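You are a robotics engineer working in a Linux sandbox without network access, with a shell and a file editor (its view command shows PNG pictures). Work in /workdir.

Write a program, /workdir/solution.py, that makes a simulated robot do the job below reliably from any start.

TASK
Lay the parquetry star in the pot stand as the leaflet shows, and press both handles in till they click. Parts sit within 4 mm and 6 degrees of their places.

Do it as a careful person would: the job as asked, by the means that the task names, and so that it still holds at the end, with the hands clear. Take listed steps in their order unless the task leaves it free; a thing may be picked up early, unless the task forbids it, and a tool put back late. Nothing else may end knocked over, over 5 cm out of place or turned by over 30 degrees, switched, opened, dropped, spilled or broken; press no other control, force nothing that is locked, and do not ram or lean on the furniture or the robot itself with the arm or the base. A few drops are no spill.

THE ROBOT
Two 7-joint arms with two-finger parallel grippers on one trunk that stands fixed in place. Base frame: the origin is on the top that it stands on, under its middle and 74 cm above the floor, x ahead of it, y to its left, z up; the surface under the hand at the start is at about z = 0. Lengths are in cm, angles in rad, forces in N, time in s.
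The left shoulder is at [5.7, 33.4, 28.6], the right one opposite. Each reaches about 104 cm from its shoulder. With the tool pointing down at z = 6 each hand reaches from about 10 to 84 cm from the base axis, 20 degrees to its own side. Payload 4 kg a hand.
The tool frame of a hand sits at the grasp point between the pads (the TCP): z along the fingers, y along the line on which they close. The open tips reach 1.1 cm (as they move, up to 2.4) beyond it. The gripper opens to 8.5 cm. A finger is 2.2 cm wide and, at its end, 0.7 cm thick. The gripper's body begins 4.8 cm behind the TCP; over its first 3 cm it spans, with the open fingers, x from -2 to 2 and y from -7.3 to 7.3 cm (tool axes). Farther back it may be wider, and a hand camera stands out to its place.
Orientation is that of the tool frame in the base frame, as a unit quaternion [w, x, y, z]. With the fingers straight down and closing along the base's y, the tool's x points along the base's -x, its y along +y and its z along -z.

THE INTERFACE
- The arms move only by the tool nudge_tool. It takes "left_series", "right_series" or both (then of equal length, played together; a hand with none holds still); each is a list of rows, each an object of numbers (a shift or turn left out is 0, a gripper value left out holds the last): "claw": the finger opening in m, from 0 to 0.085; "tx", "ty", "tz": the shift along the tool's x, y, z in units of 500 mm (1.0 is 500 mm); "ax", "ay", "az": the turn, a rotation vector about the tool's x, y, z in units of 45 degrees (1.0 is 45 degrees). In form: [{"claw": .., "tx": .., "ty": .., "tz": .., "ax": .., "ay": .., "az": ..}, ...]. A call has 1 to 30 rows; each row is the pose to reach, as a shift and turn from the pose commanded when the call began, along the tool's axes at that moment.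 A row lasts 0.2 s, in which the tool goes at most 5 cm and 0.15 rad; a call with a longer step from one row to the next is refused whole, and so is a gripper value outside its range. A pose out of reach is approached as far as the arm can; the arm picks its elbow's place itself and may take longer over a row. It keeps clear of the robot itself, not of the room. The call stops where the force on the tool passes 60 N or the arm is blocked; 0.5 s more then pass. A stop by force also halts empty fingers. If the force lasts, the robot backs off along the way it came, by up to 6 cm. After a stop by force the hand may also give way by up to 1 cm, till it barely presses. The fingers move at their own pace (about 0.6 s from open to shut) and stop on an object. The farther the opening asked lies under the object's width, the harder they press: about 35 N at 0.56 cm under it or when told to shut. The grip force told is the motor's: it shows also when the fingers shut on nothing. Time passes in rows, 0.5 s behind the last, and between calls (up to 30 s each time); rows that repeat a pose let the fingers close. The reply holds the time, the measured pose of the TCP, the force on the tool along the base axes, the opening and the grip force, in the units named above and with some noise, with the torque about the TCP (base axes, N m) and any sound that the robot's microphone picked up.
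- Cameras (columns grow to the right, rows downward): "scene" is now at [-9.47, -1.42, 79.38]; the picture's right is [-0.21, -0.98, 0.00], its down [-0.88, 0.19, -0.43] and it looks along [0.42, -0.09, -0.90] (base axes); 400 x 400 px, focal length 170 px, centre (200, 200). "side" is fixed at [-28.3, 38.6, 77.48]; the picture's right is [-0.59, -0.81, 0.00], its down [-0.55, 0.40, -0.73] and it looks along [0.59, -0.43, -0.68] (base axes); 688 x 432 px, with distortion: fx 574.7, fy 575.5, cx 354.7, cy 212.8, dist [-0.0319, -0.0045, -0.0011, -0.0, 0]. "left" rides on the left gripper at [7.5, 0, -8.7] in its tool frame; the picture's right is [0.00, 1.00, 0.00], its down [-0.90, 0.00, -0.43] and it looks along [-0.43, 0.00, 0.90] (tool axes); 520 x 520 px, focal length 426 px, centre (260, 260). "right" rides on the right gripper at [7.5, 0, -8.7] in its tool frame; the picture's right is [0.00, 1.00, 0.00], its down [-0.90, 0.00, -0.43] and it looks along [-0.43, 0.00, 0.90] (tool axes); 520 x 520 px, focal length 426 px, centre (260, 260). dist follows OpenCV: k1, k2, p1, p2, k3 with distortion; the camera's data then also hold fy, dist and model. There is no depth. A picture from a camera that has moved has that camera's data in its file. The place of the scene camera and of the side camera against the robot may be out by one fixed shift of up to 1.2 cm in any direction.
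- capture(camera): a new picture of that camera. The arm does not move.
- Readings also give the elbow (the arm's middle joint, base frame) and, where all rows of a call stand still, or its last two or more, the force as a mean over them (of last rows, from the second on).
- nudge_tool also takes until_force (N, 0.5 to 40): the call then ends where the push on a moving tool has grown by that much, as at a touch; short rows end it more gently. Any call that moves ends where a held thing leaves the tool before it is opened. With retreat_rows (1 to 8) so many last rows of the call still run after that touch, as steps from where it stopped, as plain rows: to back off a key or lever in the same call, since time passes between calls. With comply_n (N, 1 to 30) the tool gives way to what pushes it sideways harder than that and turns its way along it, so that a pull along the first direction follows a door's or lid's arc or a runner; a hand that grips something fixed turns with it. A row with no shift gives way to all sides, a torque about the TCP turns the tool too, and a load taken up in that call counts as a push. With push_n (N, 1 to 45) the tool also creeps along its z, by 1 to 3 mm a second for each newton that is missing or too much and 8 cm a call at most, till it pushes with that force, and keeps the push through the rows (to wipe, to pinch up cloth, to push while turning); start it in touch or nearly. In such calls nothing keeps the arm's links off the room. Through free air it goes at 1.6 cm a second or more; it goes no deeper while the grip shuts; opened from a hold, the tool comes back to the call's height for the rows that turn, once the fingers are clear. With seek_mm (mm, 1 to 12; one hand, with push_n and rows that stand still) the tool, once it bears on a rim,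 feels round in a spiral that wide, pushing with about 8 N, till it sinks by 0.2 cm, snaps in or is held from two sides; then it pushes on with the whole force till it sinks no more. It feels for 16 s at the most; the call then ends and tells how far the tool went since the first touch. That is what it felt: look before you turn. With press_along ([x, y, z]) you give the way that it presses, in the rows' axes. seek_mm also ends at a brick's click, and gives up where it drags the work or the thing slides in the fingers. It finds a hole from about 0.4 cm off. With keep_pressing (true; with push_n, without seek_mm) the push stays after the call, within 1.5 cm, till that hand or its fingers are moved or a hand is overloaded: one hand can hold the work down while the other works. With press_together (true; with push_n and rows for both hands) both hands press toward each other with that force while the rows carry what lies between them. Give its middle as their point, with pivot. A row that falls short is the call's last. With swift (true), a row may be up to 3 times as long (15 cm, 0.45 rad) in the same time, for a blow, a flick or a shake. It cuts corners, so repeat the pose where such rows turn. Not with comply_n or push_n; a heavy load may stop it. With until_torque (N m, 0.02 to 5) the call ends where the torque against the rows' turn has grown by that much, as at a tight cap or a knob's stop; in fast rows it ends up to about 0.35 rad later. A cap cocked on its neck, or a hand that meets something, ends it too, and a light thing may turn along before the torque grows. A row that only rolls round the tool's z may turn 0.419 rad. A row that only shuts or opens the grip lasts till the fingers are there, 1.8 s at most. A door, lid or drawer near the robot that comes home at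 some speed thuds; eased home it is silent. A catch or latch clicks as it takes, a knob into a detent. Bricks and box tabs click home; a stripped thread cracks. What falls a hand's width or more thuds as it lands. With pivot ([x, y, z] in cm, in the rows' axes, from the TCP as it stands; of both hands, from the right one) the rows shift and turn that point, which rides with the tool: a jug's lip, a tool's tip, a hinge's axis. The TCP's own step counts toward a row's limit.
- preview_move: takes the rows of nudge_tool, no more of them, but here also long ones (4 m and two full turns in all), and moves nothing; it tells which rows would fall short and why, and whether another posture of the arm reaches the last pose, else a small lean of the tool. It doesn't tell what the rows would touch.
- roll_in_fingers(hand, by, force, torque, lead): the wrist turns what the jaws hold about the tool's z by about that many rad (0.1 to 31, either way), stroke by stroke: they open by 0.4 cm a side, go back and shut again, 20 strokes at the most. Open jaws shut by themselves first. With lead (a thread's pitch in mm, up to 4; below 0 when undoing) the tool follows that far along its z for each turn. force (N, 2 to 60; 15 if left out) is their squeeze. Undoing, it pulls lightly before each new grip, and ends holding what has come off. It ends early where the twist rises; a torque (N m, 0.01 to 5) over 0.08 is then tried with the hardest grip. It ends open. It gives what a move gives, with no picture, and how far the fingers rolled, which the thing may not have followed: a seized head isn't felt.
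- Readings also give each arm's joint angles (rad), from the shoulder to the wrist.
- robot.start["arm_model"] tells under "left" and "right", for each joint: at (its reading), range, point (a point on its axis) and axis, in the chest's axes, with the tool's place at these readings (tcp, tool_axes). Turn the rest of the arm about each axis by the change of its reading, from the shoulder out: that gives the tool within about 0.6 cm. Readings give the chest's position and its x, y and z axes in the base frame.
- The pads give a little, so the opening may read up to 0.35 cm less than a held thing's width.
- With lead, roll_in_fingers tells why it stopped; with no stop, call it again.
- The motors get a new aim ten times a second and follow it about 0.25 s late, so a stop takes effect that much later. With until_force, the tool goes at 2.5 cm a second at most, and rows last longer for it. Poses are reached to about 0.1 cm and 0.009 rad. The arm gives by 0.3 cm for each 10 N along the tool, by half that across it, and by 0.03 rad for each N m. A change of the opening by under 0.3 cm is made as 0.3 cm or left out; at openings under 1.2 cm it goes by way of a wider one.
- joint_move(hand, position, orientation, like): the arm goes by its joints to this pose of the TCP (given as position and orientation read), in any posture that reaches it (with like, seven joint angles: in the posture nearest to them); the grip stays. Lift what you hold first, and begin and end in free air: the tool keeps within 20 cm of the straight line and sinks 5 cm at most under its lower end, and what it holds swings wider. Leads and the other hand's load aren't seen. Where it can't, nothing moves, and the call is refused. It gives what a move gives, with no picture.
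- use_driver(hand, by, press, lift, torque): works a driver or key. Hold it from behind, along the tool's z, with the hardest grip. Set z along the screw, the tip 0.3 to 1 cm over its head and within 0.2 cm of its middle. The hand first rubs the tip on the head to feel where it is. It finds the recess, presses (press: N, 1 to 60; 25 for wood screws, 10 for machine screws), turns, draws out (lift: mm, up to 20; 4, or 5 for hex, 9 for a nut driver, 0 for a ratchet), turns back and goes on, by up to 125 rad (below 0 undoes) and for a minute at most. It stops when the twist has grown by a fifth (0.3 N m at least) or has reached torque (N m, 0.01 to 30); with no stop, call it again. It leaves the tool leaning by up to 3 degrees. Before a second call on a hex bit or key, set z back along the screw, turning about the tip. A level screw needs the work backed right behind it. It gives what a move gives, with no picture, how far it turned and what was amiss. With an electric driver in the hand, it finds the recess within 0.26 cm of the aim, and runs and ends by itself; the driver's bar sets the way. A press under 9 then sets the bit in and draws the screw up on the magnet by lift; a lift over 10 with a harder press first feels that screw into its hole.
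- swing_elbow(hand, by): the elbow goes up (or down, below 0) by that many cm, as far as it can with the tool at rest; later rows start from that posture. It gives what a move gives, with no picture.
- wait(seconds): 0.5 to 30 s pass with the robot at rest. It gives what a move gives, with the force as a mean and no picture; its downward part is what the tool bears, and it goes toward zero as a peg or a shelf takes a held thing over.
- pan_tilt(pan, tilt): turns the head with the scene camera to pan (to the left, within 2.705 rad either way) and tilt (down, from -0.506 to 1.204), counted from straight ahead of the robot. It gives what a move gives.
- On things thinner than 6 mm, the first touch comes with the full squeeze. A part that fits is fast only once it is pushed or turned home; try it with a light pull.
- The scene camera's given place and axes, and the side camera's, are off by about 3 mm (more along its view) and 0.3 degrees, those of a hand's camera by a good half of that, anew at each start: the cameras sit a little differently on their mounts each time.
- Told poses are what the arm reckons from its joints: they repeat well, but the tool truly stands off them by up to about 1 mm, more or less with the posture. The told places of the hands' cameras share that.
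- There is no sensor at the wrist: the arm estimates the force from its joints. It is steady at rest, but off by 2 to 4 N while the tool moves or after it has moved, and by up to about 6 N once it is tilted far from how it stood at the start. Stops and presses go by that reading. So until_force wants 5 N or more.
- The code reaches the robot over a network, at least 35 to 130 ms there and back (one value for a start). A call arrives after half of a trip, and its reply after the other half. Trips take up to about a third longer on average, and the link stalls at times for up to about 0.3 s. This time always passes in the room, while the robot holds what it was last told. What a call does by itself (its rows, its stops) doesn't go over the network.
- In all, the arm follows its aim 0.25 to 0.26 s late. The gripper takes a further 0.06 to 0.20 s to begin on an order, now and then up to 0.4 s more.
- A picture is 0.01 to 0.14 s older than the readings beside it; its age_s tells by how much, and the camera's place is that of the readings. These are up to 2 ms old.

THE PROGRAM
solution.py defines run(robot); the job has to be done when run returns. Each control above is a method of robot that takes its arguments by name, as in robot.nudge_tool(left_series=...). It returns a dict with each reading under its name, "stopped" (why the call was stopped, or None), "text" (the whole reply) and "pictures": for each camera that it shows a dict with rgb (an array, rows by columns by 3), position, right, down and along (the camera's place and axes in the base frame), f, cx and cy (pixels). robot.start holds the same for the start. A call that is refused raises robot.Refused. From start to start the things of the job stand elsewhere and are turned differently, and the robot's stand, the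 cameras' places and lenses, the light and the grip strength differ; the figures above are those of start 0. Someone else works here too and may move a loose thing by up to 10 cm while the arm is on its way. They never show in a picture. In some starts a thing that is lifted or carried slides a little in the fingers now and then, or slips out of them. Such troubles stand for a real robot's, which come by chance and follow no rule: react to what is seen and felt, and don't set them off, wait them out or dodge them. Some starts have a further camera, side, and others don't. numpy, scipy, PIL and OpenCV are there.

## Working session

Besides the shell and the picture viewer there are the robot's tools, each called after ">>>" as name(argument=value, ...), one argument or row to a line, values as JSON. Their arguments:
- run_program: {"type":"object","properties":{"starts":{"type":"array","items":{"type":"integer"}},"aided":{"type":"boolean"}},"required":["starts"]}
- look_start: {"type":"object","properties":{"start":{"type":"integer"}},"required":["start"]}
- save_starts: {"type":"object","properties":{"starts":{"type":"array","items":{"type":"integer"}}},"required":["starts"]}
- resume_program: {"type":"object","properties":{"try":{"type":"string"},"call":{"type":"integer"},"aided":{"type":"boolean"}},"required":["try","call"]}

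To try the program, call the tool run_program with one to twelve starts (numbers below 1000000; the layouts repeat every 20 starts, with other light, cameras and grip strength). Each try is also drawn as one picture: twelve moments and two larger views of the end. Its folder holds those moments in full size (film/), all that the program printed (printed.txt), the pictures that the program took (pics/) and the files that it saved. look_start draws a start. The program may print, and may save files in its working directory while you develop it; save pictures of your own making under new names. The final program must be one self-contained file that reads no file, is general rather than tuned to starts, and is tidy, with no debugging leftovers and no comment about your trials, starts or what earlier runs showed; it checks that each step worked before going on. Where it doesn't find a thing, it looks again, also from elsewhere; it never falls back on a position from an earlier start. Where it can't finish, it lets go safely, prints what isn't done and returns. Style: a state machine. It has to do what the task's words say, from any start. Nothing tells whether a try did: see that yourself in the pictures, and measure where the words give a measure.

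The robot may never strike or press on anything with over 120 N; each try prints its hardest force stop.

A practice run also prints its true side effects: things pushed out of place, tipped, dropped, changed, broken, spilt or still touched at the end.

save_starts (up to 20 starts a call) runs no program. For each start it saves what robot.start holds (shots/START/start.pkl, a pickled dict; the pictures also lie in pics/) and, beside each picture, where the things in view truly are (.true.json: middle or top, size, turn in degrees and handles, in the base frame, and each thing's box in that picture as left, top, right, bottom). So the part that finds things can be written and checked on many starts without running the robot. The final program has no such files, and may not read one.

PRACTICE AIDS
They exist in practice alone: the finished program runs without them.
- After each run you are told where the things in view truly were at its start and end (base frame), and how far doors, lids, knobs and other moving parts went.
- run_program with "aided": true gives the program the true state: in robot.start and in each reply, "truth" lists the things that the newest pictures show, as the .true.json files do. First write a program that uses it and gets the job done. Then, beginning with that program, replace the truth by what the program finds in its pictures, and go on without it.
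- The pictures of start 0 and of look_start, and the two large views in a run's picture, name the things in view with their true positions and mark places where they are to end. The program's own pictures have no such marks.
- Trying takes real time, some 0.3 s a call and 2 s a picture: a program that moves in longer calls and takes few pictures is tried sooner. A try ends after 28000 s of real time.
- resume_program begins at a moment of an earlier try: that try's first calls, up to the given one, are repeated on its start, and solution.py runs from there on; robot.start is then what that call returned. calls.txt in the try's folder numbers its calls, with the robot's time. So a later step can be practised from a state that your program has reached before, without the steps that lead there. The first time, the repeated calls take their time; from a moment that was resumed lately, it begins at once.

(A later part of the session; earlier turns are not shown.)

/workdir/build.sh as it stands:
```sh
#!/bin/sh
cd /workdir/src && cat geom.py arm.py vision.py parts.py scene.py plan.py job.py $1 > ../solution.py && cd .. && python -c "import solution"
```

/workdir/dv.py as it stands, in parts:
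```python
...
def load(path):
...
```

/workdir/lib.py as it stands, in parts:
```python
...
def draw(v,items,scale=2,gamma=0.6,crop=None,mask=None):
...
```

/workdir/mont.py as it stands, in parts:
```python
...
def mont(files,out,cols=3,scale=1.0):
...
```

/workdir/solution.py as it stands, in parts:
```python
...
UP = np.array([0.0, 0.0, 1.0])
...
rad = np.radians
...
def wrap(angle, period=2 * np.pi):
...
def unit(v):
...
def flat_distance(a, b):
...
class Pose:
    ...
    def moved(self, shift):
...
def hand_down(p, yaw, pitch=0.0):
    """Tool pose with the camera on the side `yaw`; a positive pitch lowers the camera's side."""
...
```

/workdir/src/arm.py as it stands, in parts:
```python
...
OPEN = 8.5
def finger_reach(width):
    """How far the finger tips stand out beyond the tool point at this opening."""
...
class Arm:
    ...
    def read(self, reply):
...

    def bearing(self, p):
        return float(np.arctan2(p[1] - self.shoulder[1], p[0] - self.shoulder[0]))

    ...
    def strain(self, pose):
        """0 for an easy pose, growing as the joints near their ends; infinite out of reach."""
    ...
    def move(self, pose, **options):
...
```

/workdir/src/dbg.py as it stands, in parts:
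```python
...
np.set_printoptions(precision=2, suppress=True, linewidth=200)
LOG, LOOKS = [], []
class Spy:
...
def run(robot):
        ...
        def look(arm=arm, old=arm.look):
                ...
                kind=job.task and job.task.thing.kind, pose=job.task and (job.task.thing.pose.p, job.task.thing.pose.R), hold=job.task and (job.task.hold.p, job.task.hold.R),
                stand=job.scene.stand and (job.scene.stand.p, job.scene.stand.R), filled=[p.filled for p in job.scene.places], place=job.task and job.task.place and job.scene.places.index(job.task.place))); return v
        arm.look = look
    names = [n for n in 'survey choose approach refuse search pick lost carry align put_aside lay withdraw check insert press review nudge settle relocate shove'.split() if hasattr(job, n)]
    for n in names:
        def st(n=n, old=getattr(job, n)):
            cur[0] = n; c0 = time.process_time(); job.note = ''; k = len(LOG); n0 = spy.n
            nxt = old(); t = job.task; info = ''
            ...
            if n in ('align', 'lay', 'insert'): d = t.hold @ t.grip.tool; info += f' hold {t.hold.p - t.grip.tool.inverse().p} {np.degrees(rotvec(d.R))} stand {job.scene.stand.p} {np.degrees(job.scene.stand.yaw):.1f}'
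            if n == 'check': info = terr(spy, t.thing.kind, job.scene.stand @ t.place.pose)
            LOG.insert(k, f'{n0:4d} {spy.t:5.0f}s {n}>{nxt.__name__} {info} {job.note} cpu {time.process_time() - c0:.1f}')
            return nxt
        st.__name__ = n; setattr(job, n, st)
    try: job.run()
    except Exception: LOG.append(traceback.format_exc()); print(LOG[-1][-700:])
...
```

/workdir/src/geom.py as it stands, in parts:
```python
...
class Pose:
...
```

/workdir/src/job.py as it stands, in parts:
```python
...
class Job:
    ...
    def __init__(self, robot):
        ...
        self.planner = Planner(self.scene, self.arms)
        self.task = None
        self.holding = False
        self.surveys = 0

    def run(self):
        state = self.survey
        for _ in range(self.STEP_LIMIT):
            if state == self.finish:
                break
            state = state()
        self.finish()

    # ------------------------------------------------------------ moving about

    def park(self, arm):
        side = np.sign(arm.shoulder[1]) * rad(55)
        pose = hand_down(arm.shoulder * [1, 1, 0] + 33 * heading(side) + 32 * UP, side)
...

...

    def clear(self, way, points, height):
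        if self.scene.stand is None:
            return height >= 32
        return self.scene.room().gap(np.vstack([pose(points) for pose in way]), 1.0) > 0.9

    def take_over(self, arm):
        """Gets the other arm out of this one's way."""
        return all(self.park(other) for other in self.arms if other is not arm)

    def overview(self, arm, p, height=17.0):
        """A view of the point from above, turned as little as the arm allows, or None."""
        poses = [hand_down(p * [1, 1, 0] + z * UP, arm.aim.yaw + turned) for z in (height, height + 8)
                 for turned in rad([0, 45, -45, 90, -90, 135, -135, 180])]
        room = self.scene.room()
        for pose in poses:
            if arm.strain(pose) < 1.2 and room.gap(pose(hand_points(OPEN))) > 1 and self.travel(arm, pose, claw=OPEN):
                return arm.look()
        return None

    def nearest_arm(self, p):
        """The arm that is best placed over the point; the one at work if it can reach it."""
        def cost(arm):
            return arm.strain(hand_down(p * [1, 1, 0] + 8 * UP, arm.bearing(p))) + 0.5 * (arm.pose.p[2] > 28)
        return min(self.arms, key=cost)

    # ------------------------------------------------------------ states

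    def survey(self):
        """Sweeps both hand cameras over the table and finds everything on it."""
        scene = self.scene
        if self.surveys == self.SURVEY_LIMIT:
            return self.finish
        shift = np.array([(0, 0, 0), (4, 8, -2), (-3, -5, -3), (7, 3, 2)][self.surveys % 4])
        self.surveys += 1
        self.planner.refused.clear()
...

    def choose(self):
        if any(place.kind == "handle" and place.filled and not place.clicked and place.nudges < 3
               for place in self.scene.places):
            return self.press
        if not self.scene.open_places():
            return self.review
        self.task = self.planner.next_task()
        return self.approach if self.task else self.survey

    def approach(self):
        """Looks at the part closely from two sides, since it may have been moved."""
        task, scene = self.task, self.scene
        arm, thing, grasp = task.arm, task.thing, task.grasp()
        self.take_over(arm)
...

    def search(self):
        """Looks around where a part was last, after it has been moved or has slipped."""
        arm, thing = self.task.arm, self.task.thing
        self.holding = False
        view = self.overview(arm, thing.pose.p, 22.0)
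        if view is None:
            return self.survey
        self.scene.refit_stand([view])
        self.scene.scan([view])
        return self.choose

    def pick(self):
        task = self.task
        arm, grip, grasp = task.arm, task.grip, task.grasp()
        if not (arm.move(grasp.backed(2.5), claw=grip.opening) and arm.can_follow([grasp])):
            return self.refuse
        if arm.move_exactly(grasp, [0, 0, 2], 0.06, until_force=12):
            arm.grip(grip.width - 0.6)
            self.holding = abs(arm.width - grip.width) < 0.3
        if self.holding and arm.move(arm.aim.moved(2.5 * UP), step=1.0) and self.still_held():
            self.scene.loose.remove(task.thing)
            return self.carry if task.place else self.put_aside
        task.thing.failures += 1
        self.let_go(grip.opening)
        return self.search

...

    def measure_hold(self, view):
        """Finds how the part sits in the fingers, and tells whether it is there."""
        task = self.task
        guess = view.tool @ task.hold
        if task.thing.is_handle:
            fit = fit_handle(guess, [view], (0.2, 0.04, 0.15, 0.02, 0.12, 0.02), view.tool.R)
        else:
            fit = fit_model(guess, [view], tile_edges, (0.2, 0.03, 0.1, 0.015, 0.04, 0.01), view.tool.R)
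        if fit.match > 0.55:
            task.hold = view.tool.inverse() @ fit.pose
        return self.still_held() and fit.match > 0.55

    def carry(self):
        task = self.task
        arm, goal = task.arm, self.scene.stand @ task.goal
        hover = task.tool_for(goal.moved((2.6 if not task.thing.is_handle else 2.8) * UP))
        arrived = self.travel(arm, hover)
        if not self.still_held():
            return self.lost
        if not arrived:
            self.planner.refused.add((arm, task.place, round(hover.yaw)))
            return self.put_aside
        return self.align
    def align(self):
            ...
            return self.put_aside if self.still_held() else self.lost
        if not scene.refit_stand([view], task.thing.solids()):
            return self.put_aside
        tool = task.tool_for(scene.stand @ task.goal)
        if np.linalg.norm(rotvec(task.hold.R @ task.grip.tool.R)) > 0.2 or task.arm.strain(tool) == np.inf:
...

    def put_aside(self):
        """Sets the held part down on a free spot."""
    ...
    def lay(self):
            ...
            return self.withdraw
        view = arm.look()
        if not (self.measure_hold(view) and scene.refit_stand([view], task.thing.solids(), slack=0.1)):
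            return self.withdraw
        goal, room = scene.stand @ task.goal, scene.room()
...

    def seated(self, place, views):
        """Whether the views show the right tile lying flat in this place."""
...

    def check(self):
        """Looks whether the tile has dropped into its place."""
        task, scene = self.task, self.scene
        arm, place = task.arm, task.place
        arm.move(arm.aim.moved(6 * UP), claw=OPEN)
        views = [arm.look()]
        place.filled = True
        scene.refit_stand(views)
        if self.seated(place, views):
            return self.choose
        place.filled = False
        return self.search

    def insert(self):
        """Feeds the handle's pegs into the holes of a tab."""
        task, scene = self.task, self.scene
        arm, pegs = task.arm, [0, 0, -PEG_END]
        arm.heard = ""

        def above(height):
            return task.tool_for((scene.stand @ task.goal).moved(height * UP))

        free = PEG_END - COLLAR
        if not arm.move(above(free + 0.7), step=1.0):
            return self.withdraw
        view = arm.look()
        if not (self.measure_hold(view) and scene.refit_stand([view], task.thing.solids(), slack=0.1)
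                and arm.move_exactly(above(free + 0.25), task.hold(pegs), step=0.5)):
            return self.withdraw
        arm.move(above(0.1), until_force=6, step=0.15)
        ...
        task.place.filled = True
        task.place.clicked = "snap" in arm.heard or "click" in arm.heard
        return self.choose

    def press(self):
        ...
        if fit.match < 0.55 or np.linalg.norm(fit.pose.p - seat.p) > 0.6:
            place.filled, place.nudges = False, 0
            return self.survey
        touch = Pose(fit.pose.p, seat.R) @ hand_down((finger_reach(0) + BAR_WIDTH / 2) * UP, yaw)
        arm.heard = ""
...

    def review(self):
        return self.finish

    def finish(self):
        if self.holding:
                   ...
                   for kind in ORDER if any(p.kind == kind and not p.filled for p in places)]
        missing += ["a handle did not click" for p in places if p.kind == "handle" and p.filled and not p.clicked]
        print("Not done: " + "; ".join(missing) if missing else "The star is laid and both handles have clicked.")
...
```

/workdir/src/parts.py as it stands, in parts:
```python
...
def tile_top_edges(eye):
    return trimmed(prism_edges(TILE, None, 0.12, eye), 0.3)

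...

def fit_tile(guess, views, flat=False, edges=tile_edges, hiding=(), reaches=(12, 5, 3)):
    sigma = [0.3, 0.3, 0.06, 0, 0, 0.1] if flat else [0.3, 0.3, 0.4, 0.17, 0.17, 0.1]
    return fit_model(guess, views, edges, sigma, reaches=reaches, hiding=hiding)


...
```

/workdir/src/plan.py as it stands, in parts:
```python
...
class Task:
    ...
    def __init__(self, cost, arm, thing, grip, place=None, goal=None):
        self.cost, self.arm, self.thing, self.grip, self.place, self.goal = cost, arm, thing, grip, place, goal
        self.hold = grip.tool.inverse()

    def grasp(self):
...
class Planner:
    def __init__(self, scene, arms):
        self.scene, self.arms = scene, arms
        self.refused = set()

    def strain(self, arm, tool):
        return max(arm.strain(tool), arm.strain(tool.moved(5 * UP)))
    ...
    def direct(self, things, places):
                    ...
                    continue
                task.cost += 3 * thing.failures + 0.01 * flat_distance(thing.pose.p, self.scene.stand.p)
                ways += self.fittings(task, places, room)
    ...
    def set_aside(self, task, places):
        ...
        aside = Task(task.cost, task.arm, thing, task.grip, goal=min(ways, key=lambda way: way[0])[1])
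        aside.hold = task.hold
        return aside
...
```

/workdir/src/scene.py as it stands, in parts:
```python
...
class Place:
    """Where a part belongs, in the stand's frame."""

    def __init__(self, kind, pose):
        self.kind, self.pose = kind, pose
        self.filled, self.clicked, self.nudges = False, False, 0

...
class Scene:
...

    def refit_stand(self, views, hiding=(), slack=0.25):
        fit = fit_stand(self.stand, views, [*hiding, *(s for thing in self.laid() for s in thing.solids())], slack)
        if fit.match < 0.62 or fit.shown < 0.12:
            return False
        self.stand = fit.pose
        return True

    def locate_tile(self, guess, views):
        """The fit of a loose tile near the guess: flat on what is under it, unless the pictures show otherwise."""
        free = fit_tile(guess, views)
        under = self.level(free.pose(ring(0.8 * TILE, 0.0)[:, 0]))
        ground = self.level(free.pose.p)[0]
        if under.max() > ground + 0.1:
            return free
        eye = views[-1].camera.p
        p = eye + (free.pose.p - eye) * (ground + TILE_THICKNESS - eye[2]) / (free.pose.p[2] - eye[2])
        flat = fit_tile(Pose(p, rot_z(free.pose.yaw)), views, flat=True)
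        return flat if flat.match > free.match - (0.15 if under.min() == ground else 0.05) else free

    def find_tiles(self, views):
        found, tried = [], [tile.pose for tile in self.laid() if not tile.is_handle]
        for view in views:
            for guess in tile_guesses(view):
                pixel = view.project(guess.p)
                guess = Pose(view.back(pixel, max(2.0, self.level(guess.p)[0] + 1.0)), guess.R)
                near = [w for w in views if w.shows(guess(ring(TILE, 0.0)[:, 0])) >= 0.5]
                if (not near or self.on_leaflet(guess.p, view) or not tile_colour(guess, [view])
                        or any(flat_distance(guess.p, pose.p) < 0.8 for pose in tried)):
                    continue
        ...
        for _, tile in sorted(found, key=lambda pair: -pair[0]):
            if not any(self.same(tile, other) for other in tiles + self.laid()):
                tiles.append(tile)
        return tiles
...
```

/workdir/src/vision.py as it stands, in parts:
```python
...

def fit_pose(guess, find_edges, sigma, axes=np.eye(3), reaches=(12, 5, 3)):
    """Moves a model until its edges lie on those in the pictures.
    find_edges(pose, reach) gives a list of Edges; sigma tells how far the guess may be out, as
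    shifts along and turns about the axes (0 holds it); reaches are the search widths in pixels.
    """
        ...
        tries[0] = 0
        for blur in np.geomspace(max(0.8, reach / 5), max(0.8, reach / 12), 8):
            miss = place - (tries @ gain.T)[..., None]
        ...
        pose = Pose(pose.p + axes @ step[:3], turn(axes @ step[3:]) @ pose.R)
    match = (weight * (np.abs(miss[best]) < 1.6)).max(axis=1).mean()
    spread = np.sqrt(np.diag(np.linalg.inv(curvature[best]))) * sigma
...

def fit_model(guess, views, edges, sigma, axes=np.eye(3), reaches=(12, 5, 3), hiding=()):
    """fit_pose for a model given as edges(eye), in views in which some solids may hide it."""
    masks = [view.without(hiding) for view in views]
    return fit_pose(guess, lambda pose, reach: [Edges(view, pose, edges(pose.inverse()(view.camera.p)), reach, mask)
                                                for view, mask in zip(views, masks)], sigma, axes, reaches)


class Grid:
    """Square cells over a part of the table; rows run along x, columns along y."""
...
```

View /workdir/runs/011_start16/film.png

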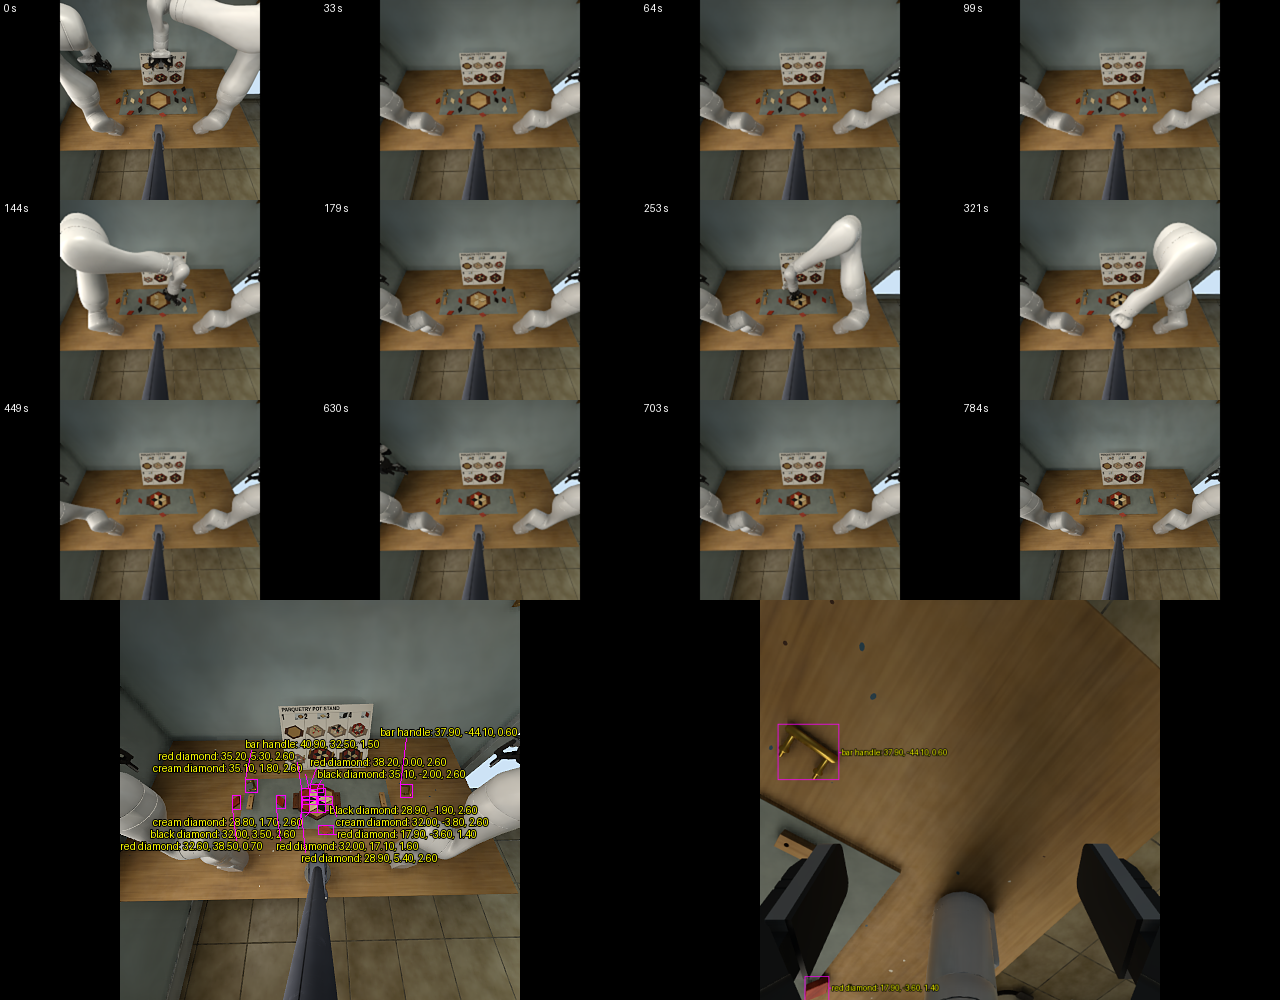

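```bash
cd /workdir && ls runs/011_start16/pics | sed -n '1,14p' | tr '\n' ' '; ls runs/011_start16/pics | wc -l; sed -n '307,310p' runs/011_start16/calls.txt | cut -c1-150; cat dv.py mont.py | head -50; nproc; free -g | head -2
```

```text
000_left.json 000_left.png 000_right.json 000_right.png 000_scene.json 000_scene.png 000_side.json 000_side.png 011_left.json 011_left.png 016_left.json 016_left.png 019_left.json 019_left.png 256
307 428.9 s nudge_tool
308 430.4 s nudge_tool
309 430.5 s capture
310 430.7 s preview_move
import json,cv2,numpy as np
def load(path):
    if path.endswith('.png'): path=path[:-4]
    c=json.load(open(path+'.json'))
    for k in ('position','right','down','along'): c[k]=np.array(c[k],float)
    c['rgb']=cv2.imread(path+'.png')[...,::-1].copy()
    return c
def proj(c,P):
    d=np.asarray(P,float)-c['position']; z=d@c['along']
    return np.stack([c['cx']+c['f']*(d@c['right'])/z, c['cy']+c['f']*(d@c['down'])/z],-1)
def back(c,uv,z):
    uv=np.asarray(uv,float); r=c['along']+((uv[...,:1]-c['cx'])*c['right']+(uv[...,1:]-c['cy'])*c['down'])/c['f']
    return c['position']+r*((z-c['position'][2])/r[...,2:])
def ortho(c,cx,cy,z,half,res,yaw=0,gamma=1,grid=True):
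    n=int(2*half/res); g=(np.arange(n)-n/2+.5)*res
    A,B=np.meshgrid(-g,-g,indexing='ij')
    X=cx+A*np.cos(yaw)-B*np.sin(yaw); Y=cy+A*np.sin(yaw)+B*np.cos(yaw)
    uv=proj(c,np.stack([X,Y,np.full_like(X,z)],-1)).astype(np.float32)-0.5
    im=cv2.remap(c['rgb'],uv[...,0],uv[...,1],cv2.INTER_CUBIC)
    im=(255*(im/255.)**gamma).astype(np.uint8)
    if grid:
        for k in range(-int(half),int(half)+1):
            for j in range(-int(half),int(half)+1):
                cv2.circle(im,(int(n/2-k/res),int(n/2-j/res)),2 if k==j==0 else 1,(0,255,255),-1)
    return im[...,::-1].copy()
import glob
def truth(s):
    T={}
    for f in glob.glob(f'/workdir/shots/{s%20}/pics/*.true.json'):
        for t in json.load(open(f))['things']: T[(t['name'],tuple(t['centre']))]=t
    return list(T.values())
import sys,cv2,numpy as np
def mont(files,out,cols=3,scale=1.0):
    ims=[cv2.imread(f) if isinstance(f,str) else f for f in files]
    ims=[cv2.resize(i,None,fx=scale,fy=scale,interpolation=cv2.INTER_CUBIC if scale>1 else cv2.INTER_AREA) for i in ims]
    h=max(i.shape[0] for i in ims); w=max(i.shape[1] for i in ims)
    rows=(len(ims)+cols-1)//cols
    M=np.zeros((rows*h,cols*w,3),np.uint8)
    for k,i in enumerate(ims): M[k//cols*h:k//cols*h+i.shape[0],k%cols*w:k%cols*w+i.shape[1]]=i
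    cv2.imwrite(out,M)
if __name__=='__main__':
    mont(sys.argv[4:],sys.argv[1],int(sys.argv[2]),float(sys.argv[3]))
2
               total        used        free      shared  buff/cache   available
Mem:               3           0           3           0           0           3
```

```bash
cd /workdir && cat > rp.py <<'E'
from lib import *
class FakeArm:
    def __init__(s,y): s.shoulder=np.array([5.7,y,28.6])
class Run:
    def __init__(s,name):
        s.dir=glob.glob(f'/workdir/runs/{name}*')[0]; s.D=pickle.load(open(s.dir+'/looks.pkl','rb')); s.looks=s.D['looks']
    def view(s,L):
        m,t=s.D['cams'][L['side']]
        c=load(f"{s.dir}/pics/{L['n']:03d}_{L['side']}")
        v=View(c,Pose(*L['tool']),L['width'],Pose(*m),t); v.raw=c['rgb']; v.L=L; return v
    def at(s,n): return [L for L in s.looks if L['n']==n][0]
    def scene(s,L):
        S=Scene([FakeArm(33.4),FakeArm(-33.4)]); S.board=Pose(*s.D['board']); S.leaflet=Pose(*s.D['leaflet']); S.stand=L['stand'] and Pose(*L['stand'])
        for p,f in zip(S.places,L['filled']): p.filled=f
        return S
E
cat > u1.py <<'E'
from rp import *
R=Run('011'); ims=[]
for L in R.looks:
    if L['state']!='check': continue
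    v=R.view(L); S=R.scene(L); pl=S.places[L['place']]; pose=S.stand@pl.pose
    f=fit_tile(pose,[v],flat=True,edges=tile_top_edges,reaches=(6,4,3))
    print(L['n'],pl.kind,round(f.match,2),round(f.shown,2))
    if L['n'] in (63,91,309,282,147,260):ims.append(draw(v,[(f.pose(tile_top_edges(f.pose.inverse()(v.camera.p))),(0,255,0))],crop=(pose.p,210)))
mont(ims,'v/a.png',3)
E
python u1.py
```

```text
Traceback (most recent call last):
  File "/workdir/u1.py", line 5, in <module>
    v=R.view(L); S=R.scene(L); pl=S.places[L['place']]; pose=S.stand@pl.pose
  File "/workdir/rp.py", line 9, in view
    c=load(f"{s.dir}/pics/{L['n']:03d}_{L['side']}")
  File "/workdir/dv.py", line 4, in load
    c=json.load(open(path+'.json'))
                ~~~~^^^^^^^^^^^^^^
FileNotFoundError: [Errno 2] No such file or directory: '/workdir/runs/011_start16/pics/063_left.json'
```

View /workdir/v/a.png

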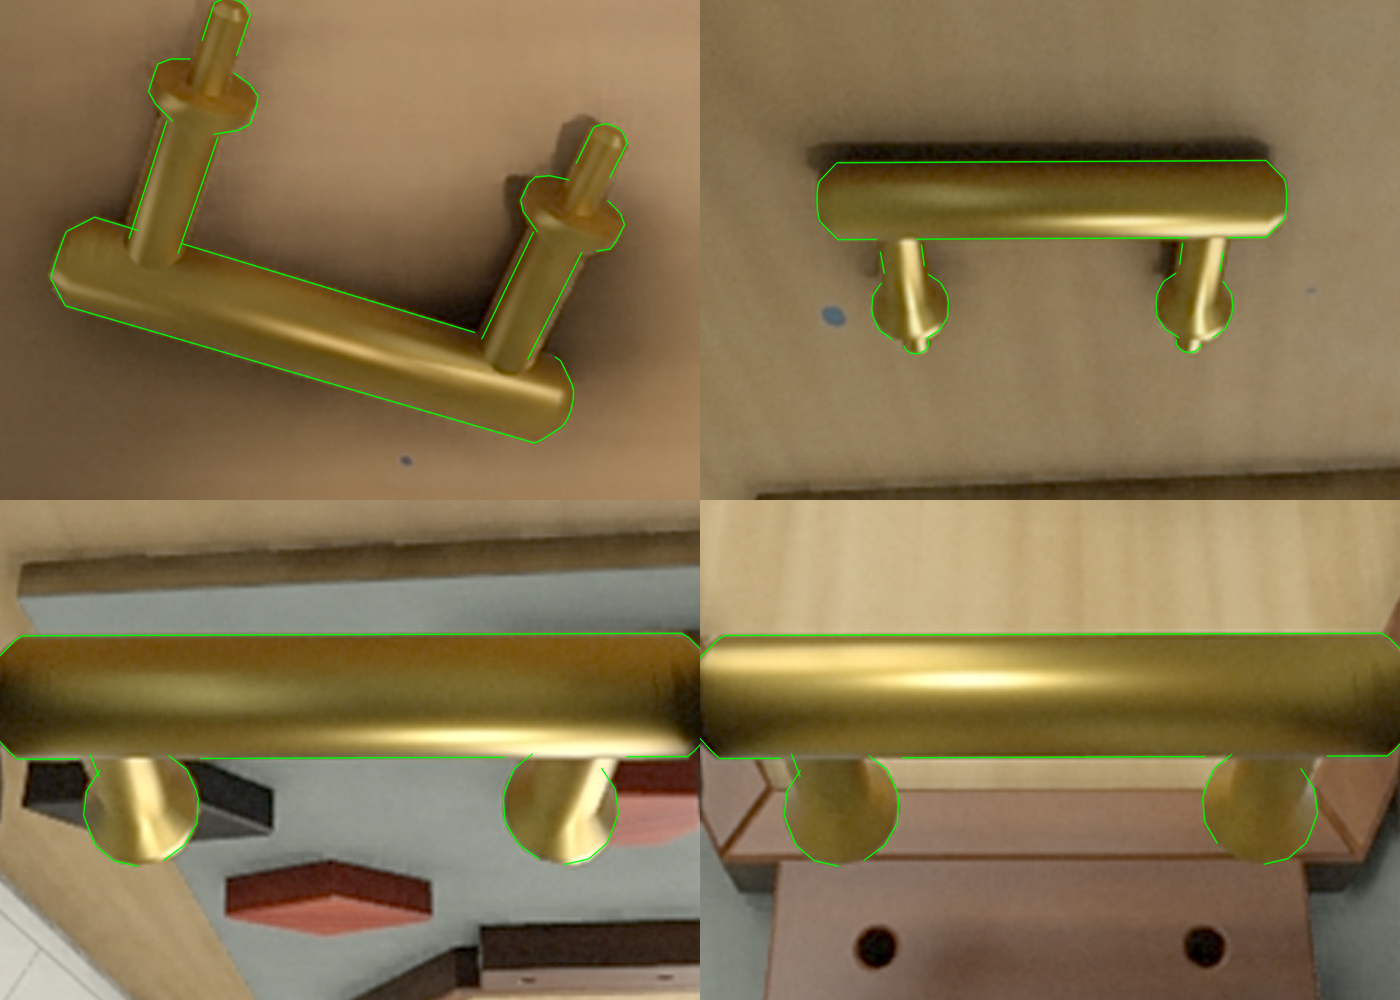

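```bash
cd /workdir && python - <<'E'
s=open('rp.py').read()
s=s.replace("s.looks=s.D['looks']","s.looks=s.D['looks']\n        F=sorted((f for f in glob.glob(s.dir+'/pics/*.png') if ('left' in f or 'right' in f) and '/000_' not in f),key=lambda f:int(os.path.basename(f).split('_')[0]))\n        assert len(F)==len(s.looks),(len(F),len(s.looks))\n        for f,L in zip(F,s.looks): L['file']=f")
s=s.replace('''load(f"{s.dir}/pics/{L['n']:03d}_{L['side']}")''',"load(L['file'])")
open('rp.py','w').write(s)
E
python u1.py
```

```text
63 cream 0.74 1.0
91 cream 0.66 1.0
119 cream 0.83 1.0
147 black 0.86 1.0
169 black 0.79 1.0
194 black 0.87 1.0
260 red 0.88 1.0
282 red 0.95 1.0
309 red 0.55 1.0
```

View /workdir/v/a.png

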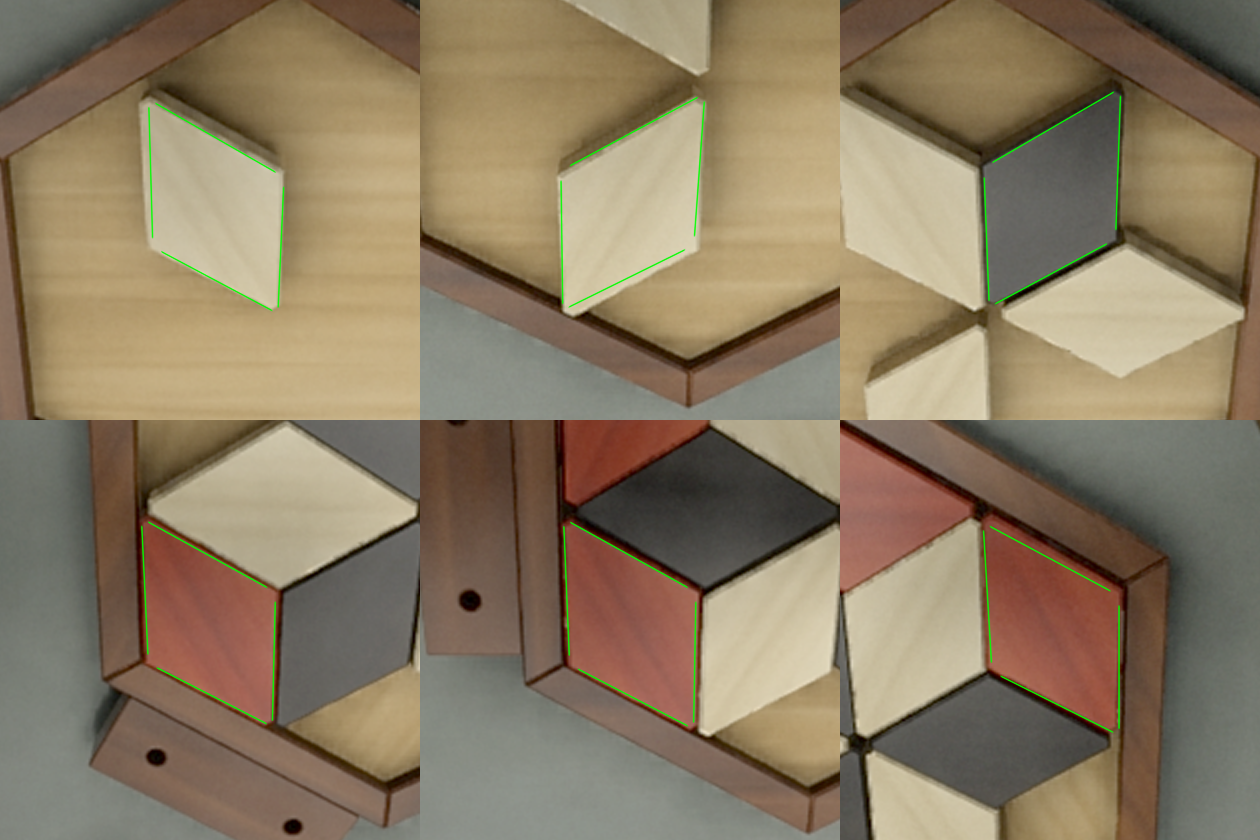

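```bash
cd /workdir && python - <<'E'
def sub(p,a,b,n=1):
    s=open(p).read(); assert s.count(a)>=1,(p,a); open(p,'w').write(s.replace(a,b) if n==0 else s.replace(a,b,n))
def between(p,a,b,new):
    s=open(p).read(); i=s.index(a); j=s.index(b,i); open(p,'w').write(s[:i]+new+s[j:])
open('ed.py','w').write('''def sub(p,a,b,n=1):
    p='/workdir/src/'+p; s=open(p).read(); assert s.count(a)>=1,(p,a); open(p,'w').write(s.replace(a,b) if n==0 else s.replace(a,b,n))
def between(p,a,b,new):
    p='/workdir/src/'+p; s=open(p).read(); i=s.index(a); j=s.index(b,i) if b else len(s); open(p,'w').write(s[:i]+new+s[j:])
''')
from ed import *
sub('vision.py','def fit_pose(guess, find_edges, sigma, axes=np.eye(3), reaches=(12, 5, 3)):','def fit_pose(guess, find_edges, sigma, axes=np.eye(3), reaches=(12, 5, 3), sharp=0.8):')
sub('vision.py','reaches are the search widths in pixels.','reaches are the search widths in pixels,\n    and sharp is how well an edge is expected to fit.')
sub('vision.py','np.geomspace(max(0.8, reach / 5), max(0.8, reach / 12), 8)','np.geomspace(max(sharp, reach / 5), max(sharp, reach / 12), 8)')
sub('vision.py','(np.abs(miss[best]) < 1.6)','(np.abs(miss[best]) < 2 * sharp)')
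sub('vision.py','reaches=(12, 5, 3), hiding=()):\n    """fit_pose','reaches=(12, 5, 3), hiding=(), sharp=0.8):\n    """fit_pose')
sub('vision.py','sigma, axes, reaches)\n\n\nclass Grid','sigma, axes, reaches, sharp)\n\n\nclass Grid')
sub('parts.py','prism_edges(TILE, None, 0.12, eye)','prism_edges(TILE, None, 0.06, eye)')
sub('parts.py','''def fit_tile(guess, views, flat=False, edges=tile_edges, hiding=(), reaches=(12, 5, 3)):
    sigma = [0.3, 0.3, 0.06, 0, 0, 0.1] if flat else [0.3, 0.3, 0.4, 0.17, 0.17, 0.1]
    return fit_model(guess, views, edges, sigma, reaches=reaches, hiding=hiding)
''','''def fit_tile(guess, views, flat=False):
    sigma = [0.3, 0.3, 0.06, 0, 0, 0.1] if flat else [0.3, 0.3, 0.4, 0.17, 0.17, 0.1]
    return fit_model(guess, views, tile_edges, sigma)
''')
# scene
between('scene.py','    def refit_stand(','    def locate_tile(','''    def refit_stand(self, views, hiding=(), slack=0.25):
        fit = fit_stand(self.stand, views, [*hiding, *(s for thing in self.laid() for s in thing.solids())], slack)
        if fit.match < 0.62 or fit.shown < 0.12:
            return False
        self.stand = fit.pose
        return True

    def relocate_stand(self, views, hiding=()):
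        """Finds the stand again, also if it has been moved."""
        if self.refit_stand(views, hiding):
            return True
        fit = find_stand(views, self.stand.yaw)
        if fit:
            self.stand = fit.pose
        return fit is not None

    def judge(self, place, views):
        """Notes whether the views show the right tile in the place, and whether it lies flat and true."""
        pose = self.stand @ place.pose
        fit = fit_model(pose, views, tile_top_edges, [0.25, 0.25, 0.25, 0.08, 0.08, 0.06], reaches=(14, 7, 5), sharp=1.3)
        off = pose.inverse() @ fit.pose
        rise, shift = off(ring(TILE, 0.0)[:, 0])[:, 2].max(), np.hypot(*off.p[:2])
        place.filled = bool(fit.match > 0.6 and shift < 0.7 and abs(off.yaw) < rad(12) and rise < 1.0
                            and tile_colour(fit.pose, views) == place.kind)
        place.done = place.filled and rise < 0.4 and shift < 0.33 and abs(off.yaw) < rad(5)
        self.note = f"m {fit.match:.2f} rise {rise:.2f} shift {shift:.2f} yaw {np.degrees(off.yaw):.1f}"

''')
sub('scene.py','''        found, tried = [], [tile.pose for tile in self.laid() if not tile.is_handle]
''','''        found, tried, laid = [], [], [tile for tile in self.laid() if not tile.is_handle]
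''')
sub('scene.py','''                pixel = view.project(guess.p)
''','''                pixel = view.project(guess.p)
                if any(flat_distance(view.back(pixel, tile.pose.p[2]), tile.pose.p) < 1.0
                       and abs(wrap(guess.yaw - tile.pose.yaw, np.pi)) < rad(20) for tile in laid):
                    continue
''')
sub('scene.py','''if not any(self.same(tile, other) for other in tiles + self.laid()):
''','''if not any(self.same(tile, other) for other in tiles) and not any(
                    tile.kind == other.kind and flat_distance(tile.pose.p, other.pose.p) < 1.5 for other in laid):
''')
sub('scene.py','self.filled, self.clicked, self.nudges = False, False, 0','self.filled, self.done, self.tries = False, False, 0')
sub('scene.py','''    """Where a part belongs, in the stand's frame."""''','''    """Where a part belongs, in the stand's frame; done when its tile lies true or its handle has clicked."""''')
# plan
sub('plan.py','        self.refused = set()\n','        self.refused = set()\n        self.busy = None\n')
sub('plan.py','task.cost += 3 * thing.failures + 0.01 * flat_distance(thing.pose.p, self.scene.stand.p)','task.cost += (3 * thing.failures + 0.01 * flat_distance(thing.pose.p, self.scene.stand.p)\n                              + 0.4 * (task.arm is not self.busy))')
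sub('plan.py','        self.hold = grip.tool.inverse()\n','        self.hold = self.taken = grip.tool.inverse()\n')
sub('plan.py','aside.hold = task.hold','aside.hold, aside.taken = task.hold, task.taken')
# job
between('job.py','    def run(self):','    # ------------------------------------------------------------ moving about','''    def run(self):
        state = self.survey
        for _ in range(self.STEP_LIMIT):
            if state == self.finish:
                break
            try:
                state = state()
            except self.robot.Refused:
                state = self.put_aside if self.holding else self.survey
        self.finish()

''')
between('job.py','    def clear(self','    # ------------------------------------------------------------ states','''    def clear(self, way, points, height):
        """Whether the way passes over all that is known, and over the stand wherever that may be by now."""
        if self.scene.stand is None:
            return height >= 32
        swept = np.vstack([pose(points) for pose in way])
        return swept[:, 2].min() > 4.0 and self.scene.room().gap(swept, 1.0) > 0.9

    def take_over(self, arm):
        """Gets the other arm out of this one's way."""
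        self.planner.busy = arm
        return all(self.park(other) for other in self.arms if other is not arm)

    def overview(self, arm, p, height, count=2):
        """Views of the point from above, with the hand turned another way for each."""
        views, room, yaw = [], self.scene.room(), arm.aim.yaw
        for z, turned in itertools.product((height, height + 8), rad([0, 40, -40, 80, -80, 120, -120, 160, -160])):
            pose = hand_down(p * [1, 1, 0] + z * UP, yaw + turned)
            if (len(views) < count and all(abs(wrap(pose.yaw - view.tool.yaw)) > rad(70) for view in views)
                    and arm.strain(pose) < 1.2 and room.gap(pose(hand_points(OPEN))) > 1
                    and self.travel(arm, pose, claw=None if self.holding else OPEN)):
                views.append(arm.look())
        return views

    def take_best(self, poses):
        """The arm and the pose, of those given, that go together best; the other arm makes way."""
        arm, pose = min(itertools.product(self.arms, poses),
                        key=lambda pair: pair[0].strain(pair[1]) + 0.4 * (pair[0] is not self.planner.busy))
        self.take_over(arm)
        return arm, pose

    def arm_over(self, p):
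        return self.take_best([hand_down(p * [1, 1, 0] + 14 * UP, yaw) for yaw in rad([0, 60, -60])])[0]

''')
between('job.py','    def choose(self):','    def approach(self):','''    def choose(self):
        scene = self.scene
        for place in scene.places:
            if place.filled and not place.done and place.tries < 3:
                self.place = place
                return self.press if place.kind == "handle" else self.nudge
        places = scene.open_places()
        if not places or (places[0].kind == "handle" and not self.inspected):
            return self.finish if self.inspected else self.inspect
        self.task = self.planner.next_task()
        return self.approach if self.task else self.survey

''')
sub('job.py','        self.task = None\n        self.holding = False\n','        self.task = self.place = None\n        self.holding = self.inspected = False\n')
between('job.py','    def search(self):','    def pick(self):','''    def search(self):
        """Looks around where a part was last, after it has been moved or has slipped."""
        scene, thing = self.scene, self.task.thing
        views = self.overview(self.arm_over(thing.pose.p), thing.pose.p, 22.0)
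        if not views:
            return self.survey
        scene.refit_stand(views)
        scene.scan(views)
        return self.inspect if flat_distance(thing.pose.p, scene.stand.p) < 15 else self.choose

    def inspect(self):
        """Looks over the whole stand: what lies in each place, and whether anything lies astray."""
        scene = self.scene
        views = self.overview(self.arm_over(scene.stand.p), scene.stand.p, 15.0, count=3)
        if len(views) < 2 or not scene.refit_stand(views):
            return self.survey
        for place in scene.places:
            if place.kind != "handle":
                scene.judge(place, views)
        scene.loose = [thing for thing in scene.loose if not scene.over_stand(thing)]
        scene.scan(views)
        self.inspected = True
        return self.choose

''')
sub('job.py','''            self.holding = abs(arm.width - grip.width) < 0.3
''','''            self.holding = abs(arm.width - grip.width) < 0.3
            task.hold = task.taken = Pose((arm.pose.inverse() @ task.thing.pose).p * [1, 0, 1], task.hold.R)
''')
between('job.py','    def measure_hold(','    def carry(self):','''    def measure_hold(self, view):
        """Finds how the part sits in the fingers, as it was taken or slid since, and tells whether it is there."""
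        task = self.task

        def fit(sigma, reaches):
            guess = view.tool @ task.taken
            if task.thing.is_handle:
                return fit_handle(guess, [view], sigma, view.tool.R, reaches)
            return fit_model(guess, [view], tile_edges, sigma, view.tool.R, reaches)

        best = fit((0.1, 0.03, 0.04, 0.008, 0.1 if task.thing.is_handle else 0.012, 0.008), (10, 5, 3))
        slid = fit((0.4, 0.04, 0.3, 0.015, 0.15, 0.01), (30, 12, 5, 3))
        self.note = f"hold match {best.match:.2f} {slid.match:.2f}"
        if slid.match > max(0.55, best.match + 0.15):
            best, task.taken = slid, view.tool.inverse() @ slid.pose
        if best.match > 0.55:
            task.hold = view.tool.inverse() @ best.pose
        return self.still_held() and best.match > 0.55

''')
sub('job.py','''        if not scene.refit_stand([view], task.thing.solids()):
            return self.put_aside
''','''        if not scene.refit_stand([view], task.thing.solids()):
            return self.regain_stand
''')
sub('job.py','''    def put_aside(self):''','''    def regain_stand(self):
        """Looks for the stand from higher up, with the part still in the hand."""
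        task, scene = self.task, self.scene
        task.thing.failures += 0.5
        views = self.overview(task.arm, scene.stand.p, 26.0)
        if not self.still_held():
            return self.lost
        return self.carry if task.thing.failures % 1.5 < 1 and scene.relocate_stand(views) else self.put_aside

    def put_aside(self):''')
between('job.py','    def seated(self','    def insert(self):','''    def check(self):
        """Looks from two sides whether the tile has dropped into its place."""
        scene, place = self.scene, self.place
        p = (scene.stand @ place.pose).p
        views = self.overview(self.planner.busy, p, 11.0)
        self.inspected = False
        place.filled = True
        if len(views) < 2 or not scene.refit_stand(views):
            return self.inspect
        scene.judge(place, views)
        return self.choose if place.filled else self.inspect

    def nudge(self):
        """Pushes a tile that rests on the rim or lies askew toward the middle, by its outer corner."""
        scene, place = self.scene, self.place
        place.tries += 1
        outward = unit(place.pose.p * [1, 1, 0])
        corner = (place.pose(ring(TILE, 0.0)[:, 0]) @ outward).max()
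        p = (corner + 1.1 - 0.06 * place.tries) * outward + (finger_reach(0) + 0.2) * UP
        yaw = np.arctan2(outward[1], outward[0])
        arm, end = self.take_best([scene.stand @ hand_down(p, yaw + turned) for turned in (0, np.pi)])
        start = end.moved(1.0 * scene.stand.R @ outward)
        if self.travel(arm, start.moved(3 * UP), claw=0) and arm.move(start, until_force=7, step=1.0):
            arm.move(end, until_force=10, step=0.15)
            arm.move(start, step=0.5)
        arm.move(arm.aim.moved(3 * UP))
        return self.check

''')
sub('job.py','''        self.still_held()
        self.let_go(opening)
        return self.check''','''        if not self.still_held():
            return self.lost
        self.let_go(opening)
        self.place, task.place.tries = task.place, 0
        return self.check''')
sub('job.py','''        task.place.clicked = "snap" in arm.heard or "click" in arm.heard
''','''        task.place.done, task.place.tries = arm.heard_click(), 0
''')
sub('arm.py','    def bearing(self','''    def heard_click(self):
        return "snap" in self.heard or "click" in self.heard

    def bearing(self''')
between('job.py','''        scene = self.scene
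        place = next(p for p in scene.places if p.kind == "handle"''','        view = arm.look()\n        scene.refit_stand([view])\n        seat','''        scene, place = self.scene, self.place
        place.tries += 1
        self.inspected = False
        seat = scene.stand @ place.pose
        arm, above = self.take_best([seat @ hand_down(9 * UP, yaw) for yaw in (0, np.pi)])
        if not self.travel(arm, above, claw=OPEN):
            return self.choose
''')
sub('job.py','place.filled, place.nudges = False, 0','place.filled = False')
sub('job.py','touch = Pose(fit.pose.p, seat.R) @ hand_down((finger_reach(0) + BAR_WIDTH / 2) * UP, yaw)','touch = Pose(fit.pose.p + (finger_reach(0) + BAR_WIDTH / 2) * UP, above.R)')
sub('job.py','''            place.clicked = "snap" in arm.heard or "click" in arm.heard
            if place.clicked or''','''            place.done = arm.heard_click()
            if place.done or''')
sub('job.py','''    def review(self):
        return self.finish

''','')
sub('job.py','''missing += ["a handle did not click" for p in places if p.kind == "handle" and p.filled and not p.clicked]''','''missing += ["a handle did not click" if p.kind == "handle" else f"a {p.kind} tile does not lie true"
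                    for p in places if p.filled and not p.done]''')
sub('job.py','if not places or (places[0].kind == "handle" and not self.inspected):','if not places or (places[0].kind == "handle" and len(places) == 2 and not self.inspected):')
# dbg
sub('dbg.py',"review nudge settle","review inspect regain_stand nudge settle")
sub('dbg.py',"job.note = '';","job.note = job.scene.note = '';")
sub('dbg.py',"{job.note} cpu","{job.note}{job.scene.note} cpu")
sub('dbg.py',"if n == 'check': info = terr(spy, t.thing.kind, job.scene.stand @ t.place.pose)","if n == 'check': info = terr(spy, job.place.kind, job.scene.stand @ job.place.pose)\n            if n == 'inspect': info = ''.join('.fD'[p.filled + p.done] for p in job.scene.places) + str([(x.kind, x.pose.p) for x in job.scene.loose if job.scene.over_stand(x)])")
sub('dbg.py',"place=job.task and job.task.place and job.scene.places.index(job.task.place))","place=job.task and job.task.place and job.scene.places.index(job.task.place),\n                taken=job.task and (job.task.taken.p, job.task.taken.R), cplace=job.place and job.scene.places.index(job.place))")
sub('dbg.py',"    try: job.run()","""    if PERCH:
        old_lay = job.lay; rng = np.random.default_rng(int(robot.start['left_position'][0] * 100))
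        def lay():
            t = job.task
            if t.thing.kind == 'red' and not t.thing.failures:
                o = unit(t.goal.p * [1, 1, 0]); t.goal = t.goal.moved(rng.uniform(.1, .45) * o + rng.uniform(-.2, .2) * np.cross(UP, o))
            return old_lay()
        job.lay = lay
    try: job.run()""")
sub('dbg.py',"LOG, LOOKS = [], []","LOG, LOOKS, PERCH = [], [], False")
E
./build.sh dbg.py && sed -i 's/\[\], \[\], False/[], [], True/' solution.py
cat > lg.sh <<'E'
#!/bin/sh
# compact log: lg.sh RUN [all]
for d in runs/$1*; do echo "== $d"; if [ "$2" = all ]; then cut -c1-190 $d/log.txt; else grep -vE 'approach>pick|pick>carry|carry>align|align>(lay|insert)|lay>check|choose>approach' $d/log.txt | sed 's/ cpu .*//' | cut -c1-170; fi; done
E
chmod +x lg.sh
```

```text
(no output)
```

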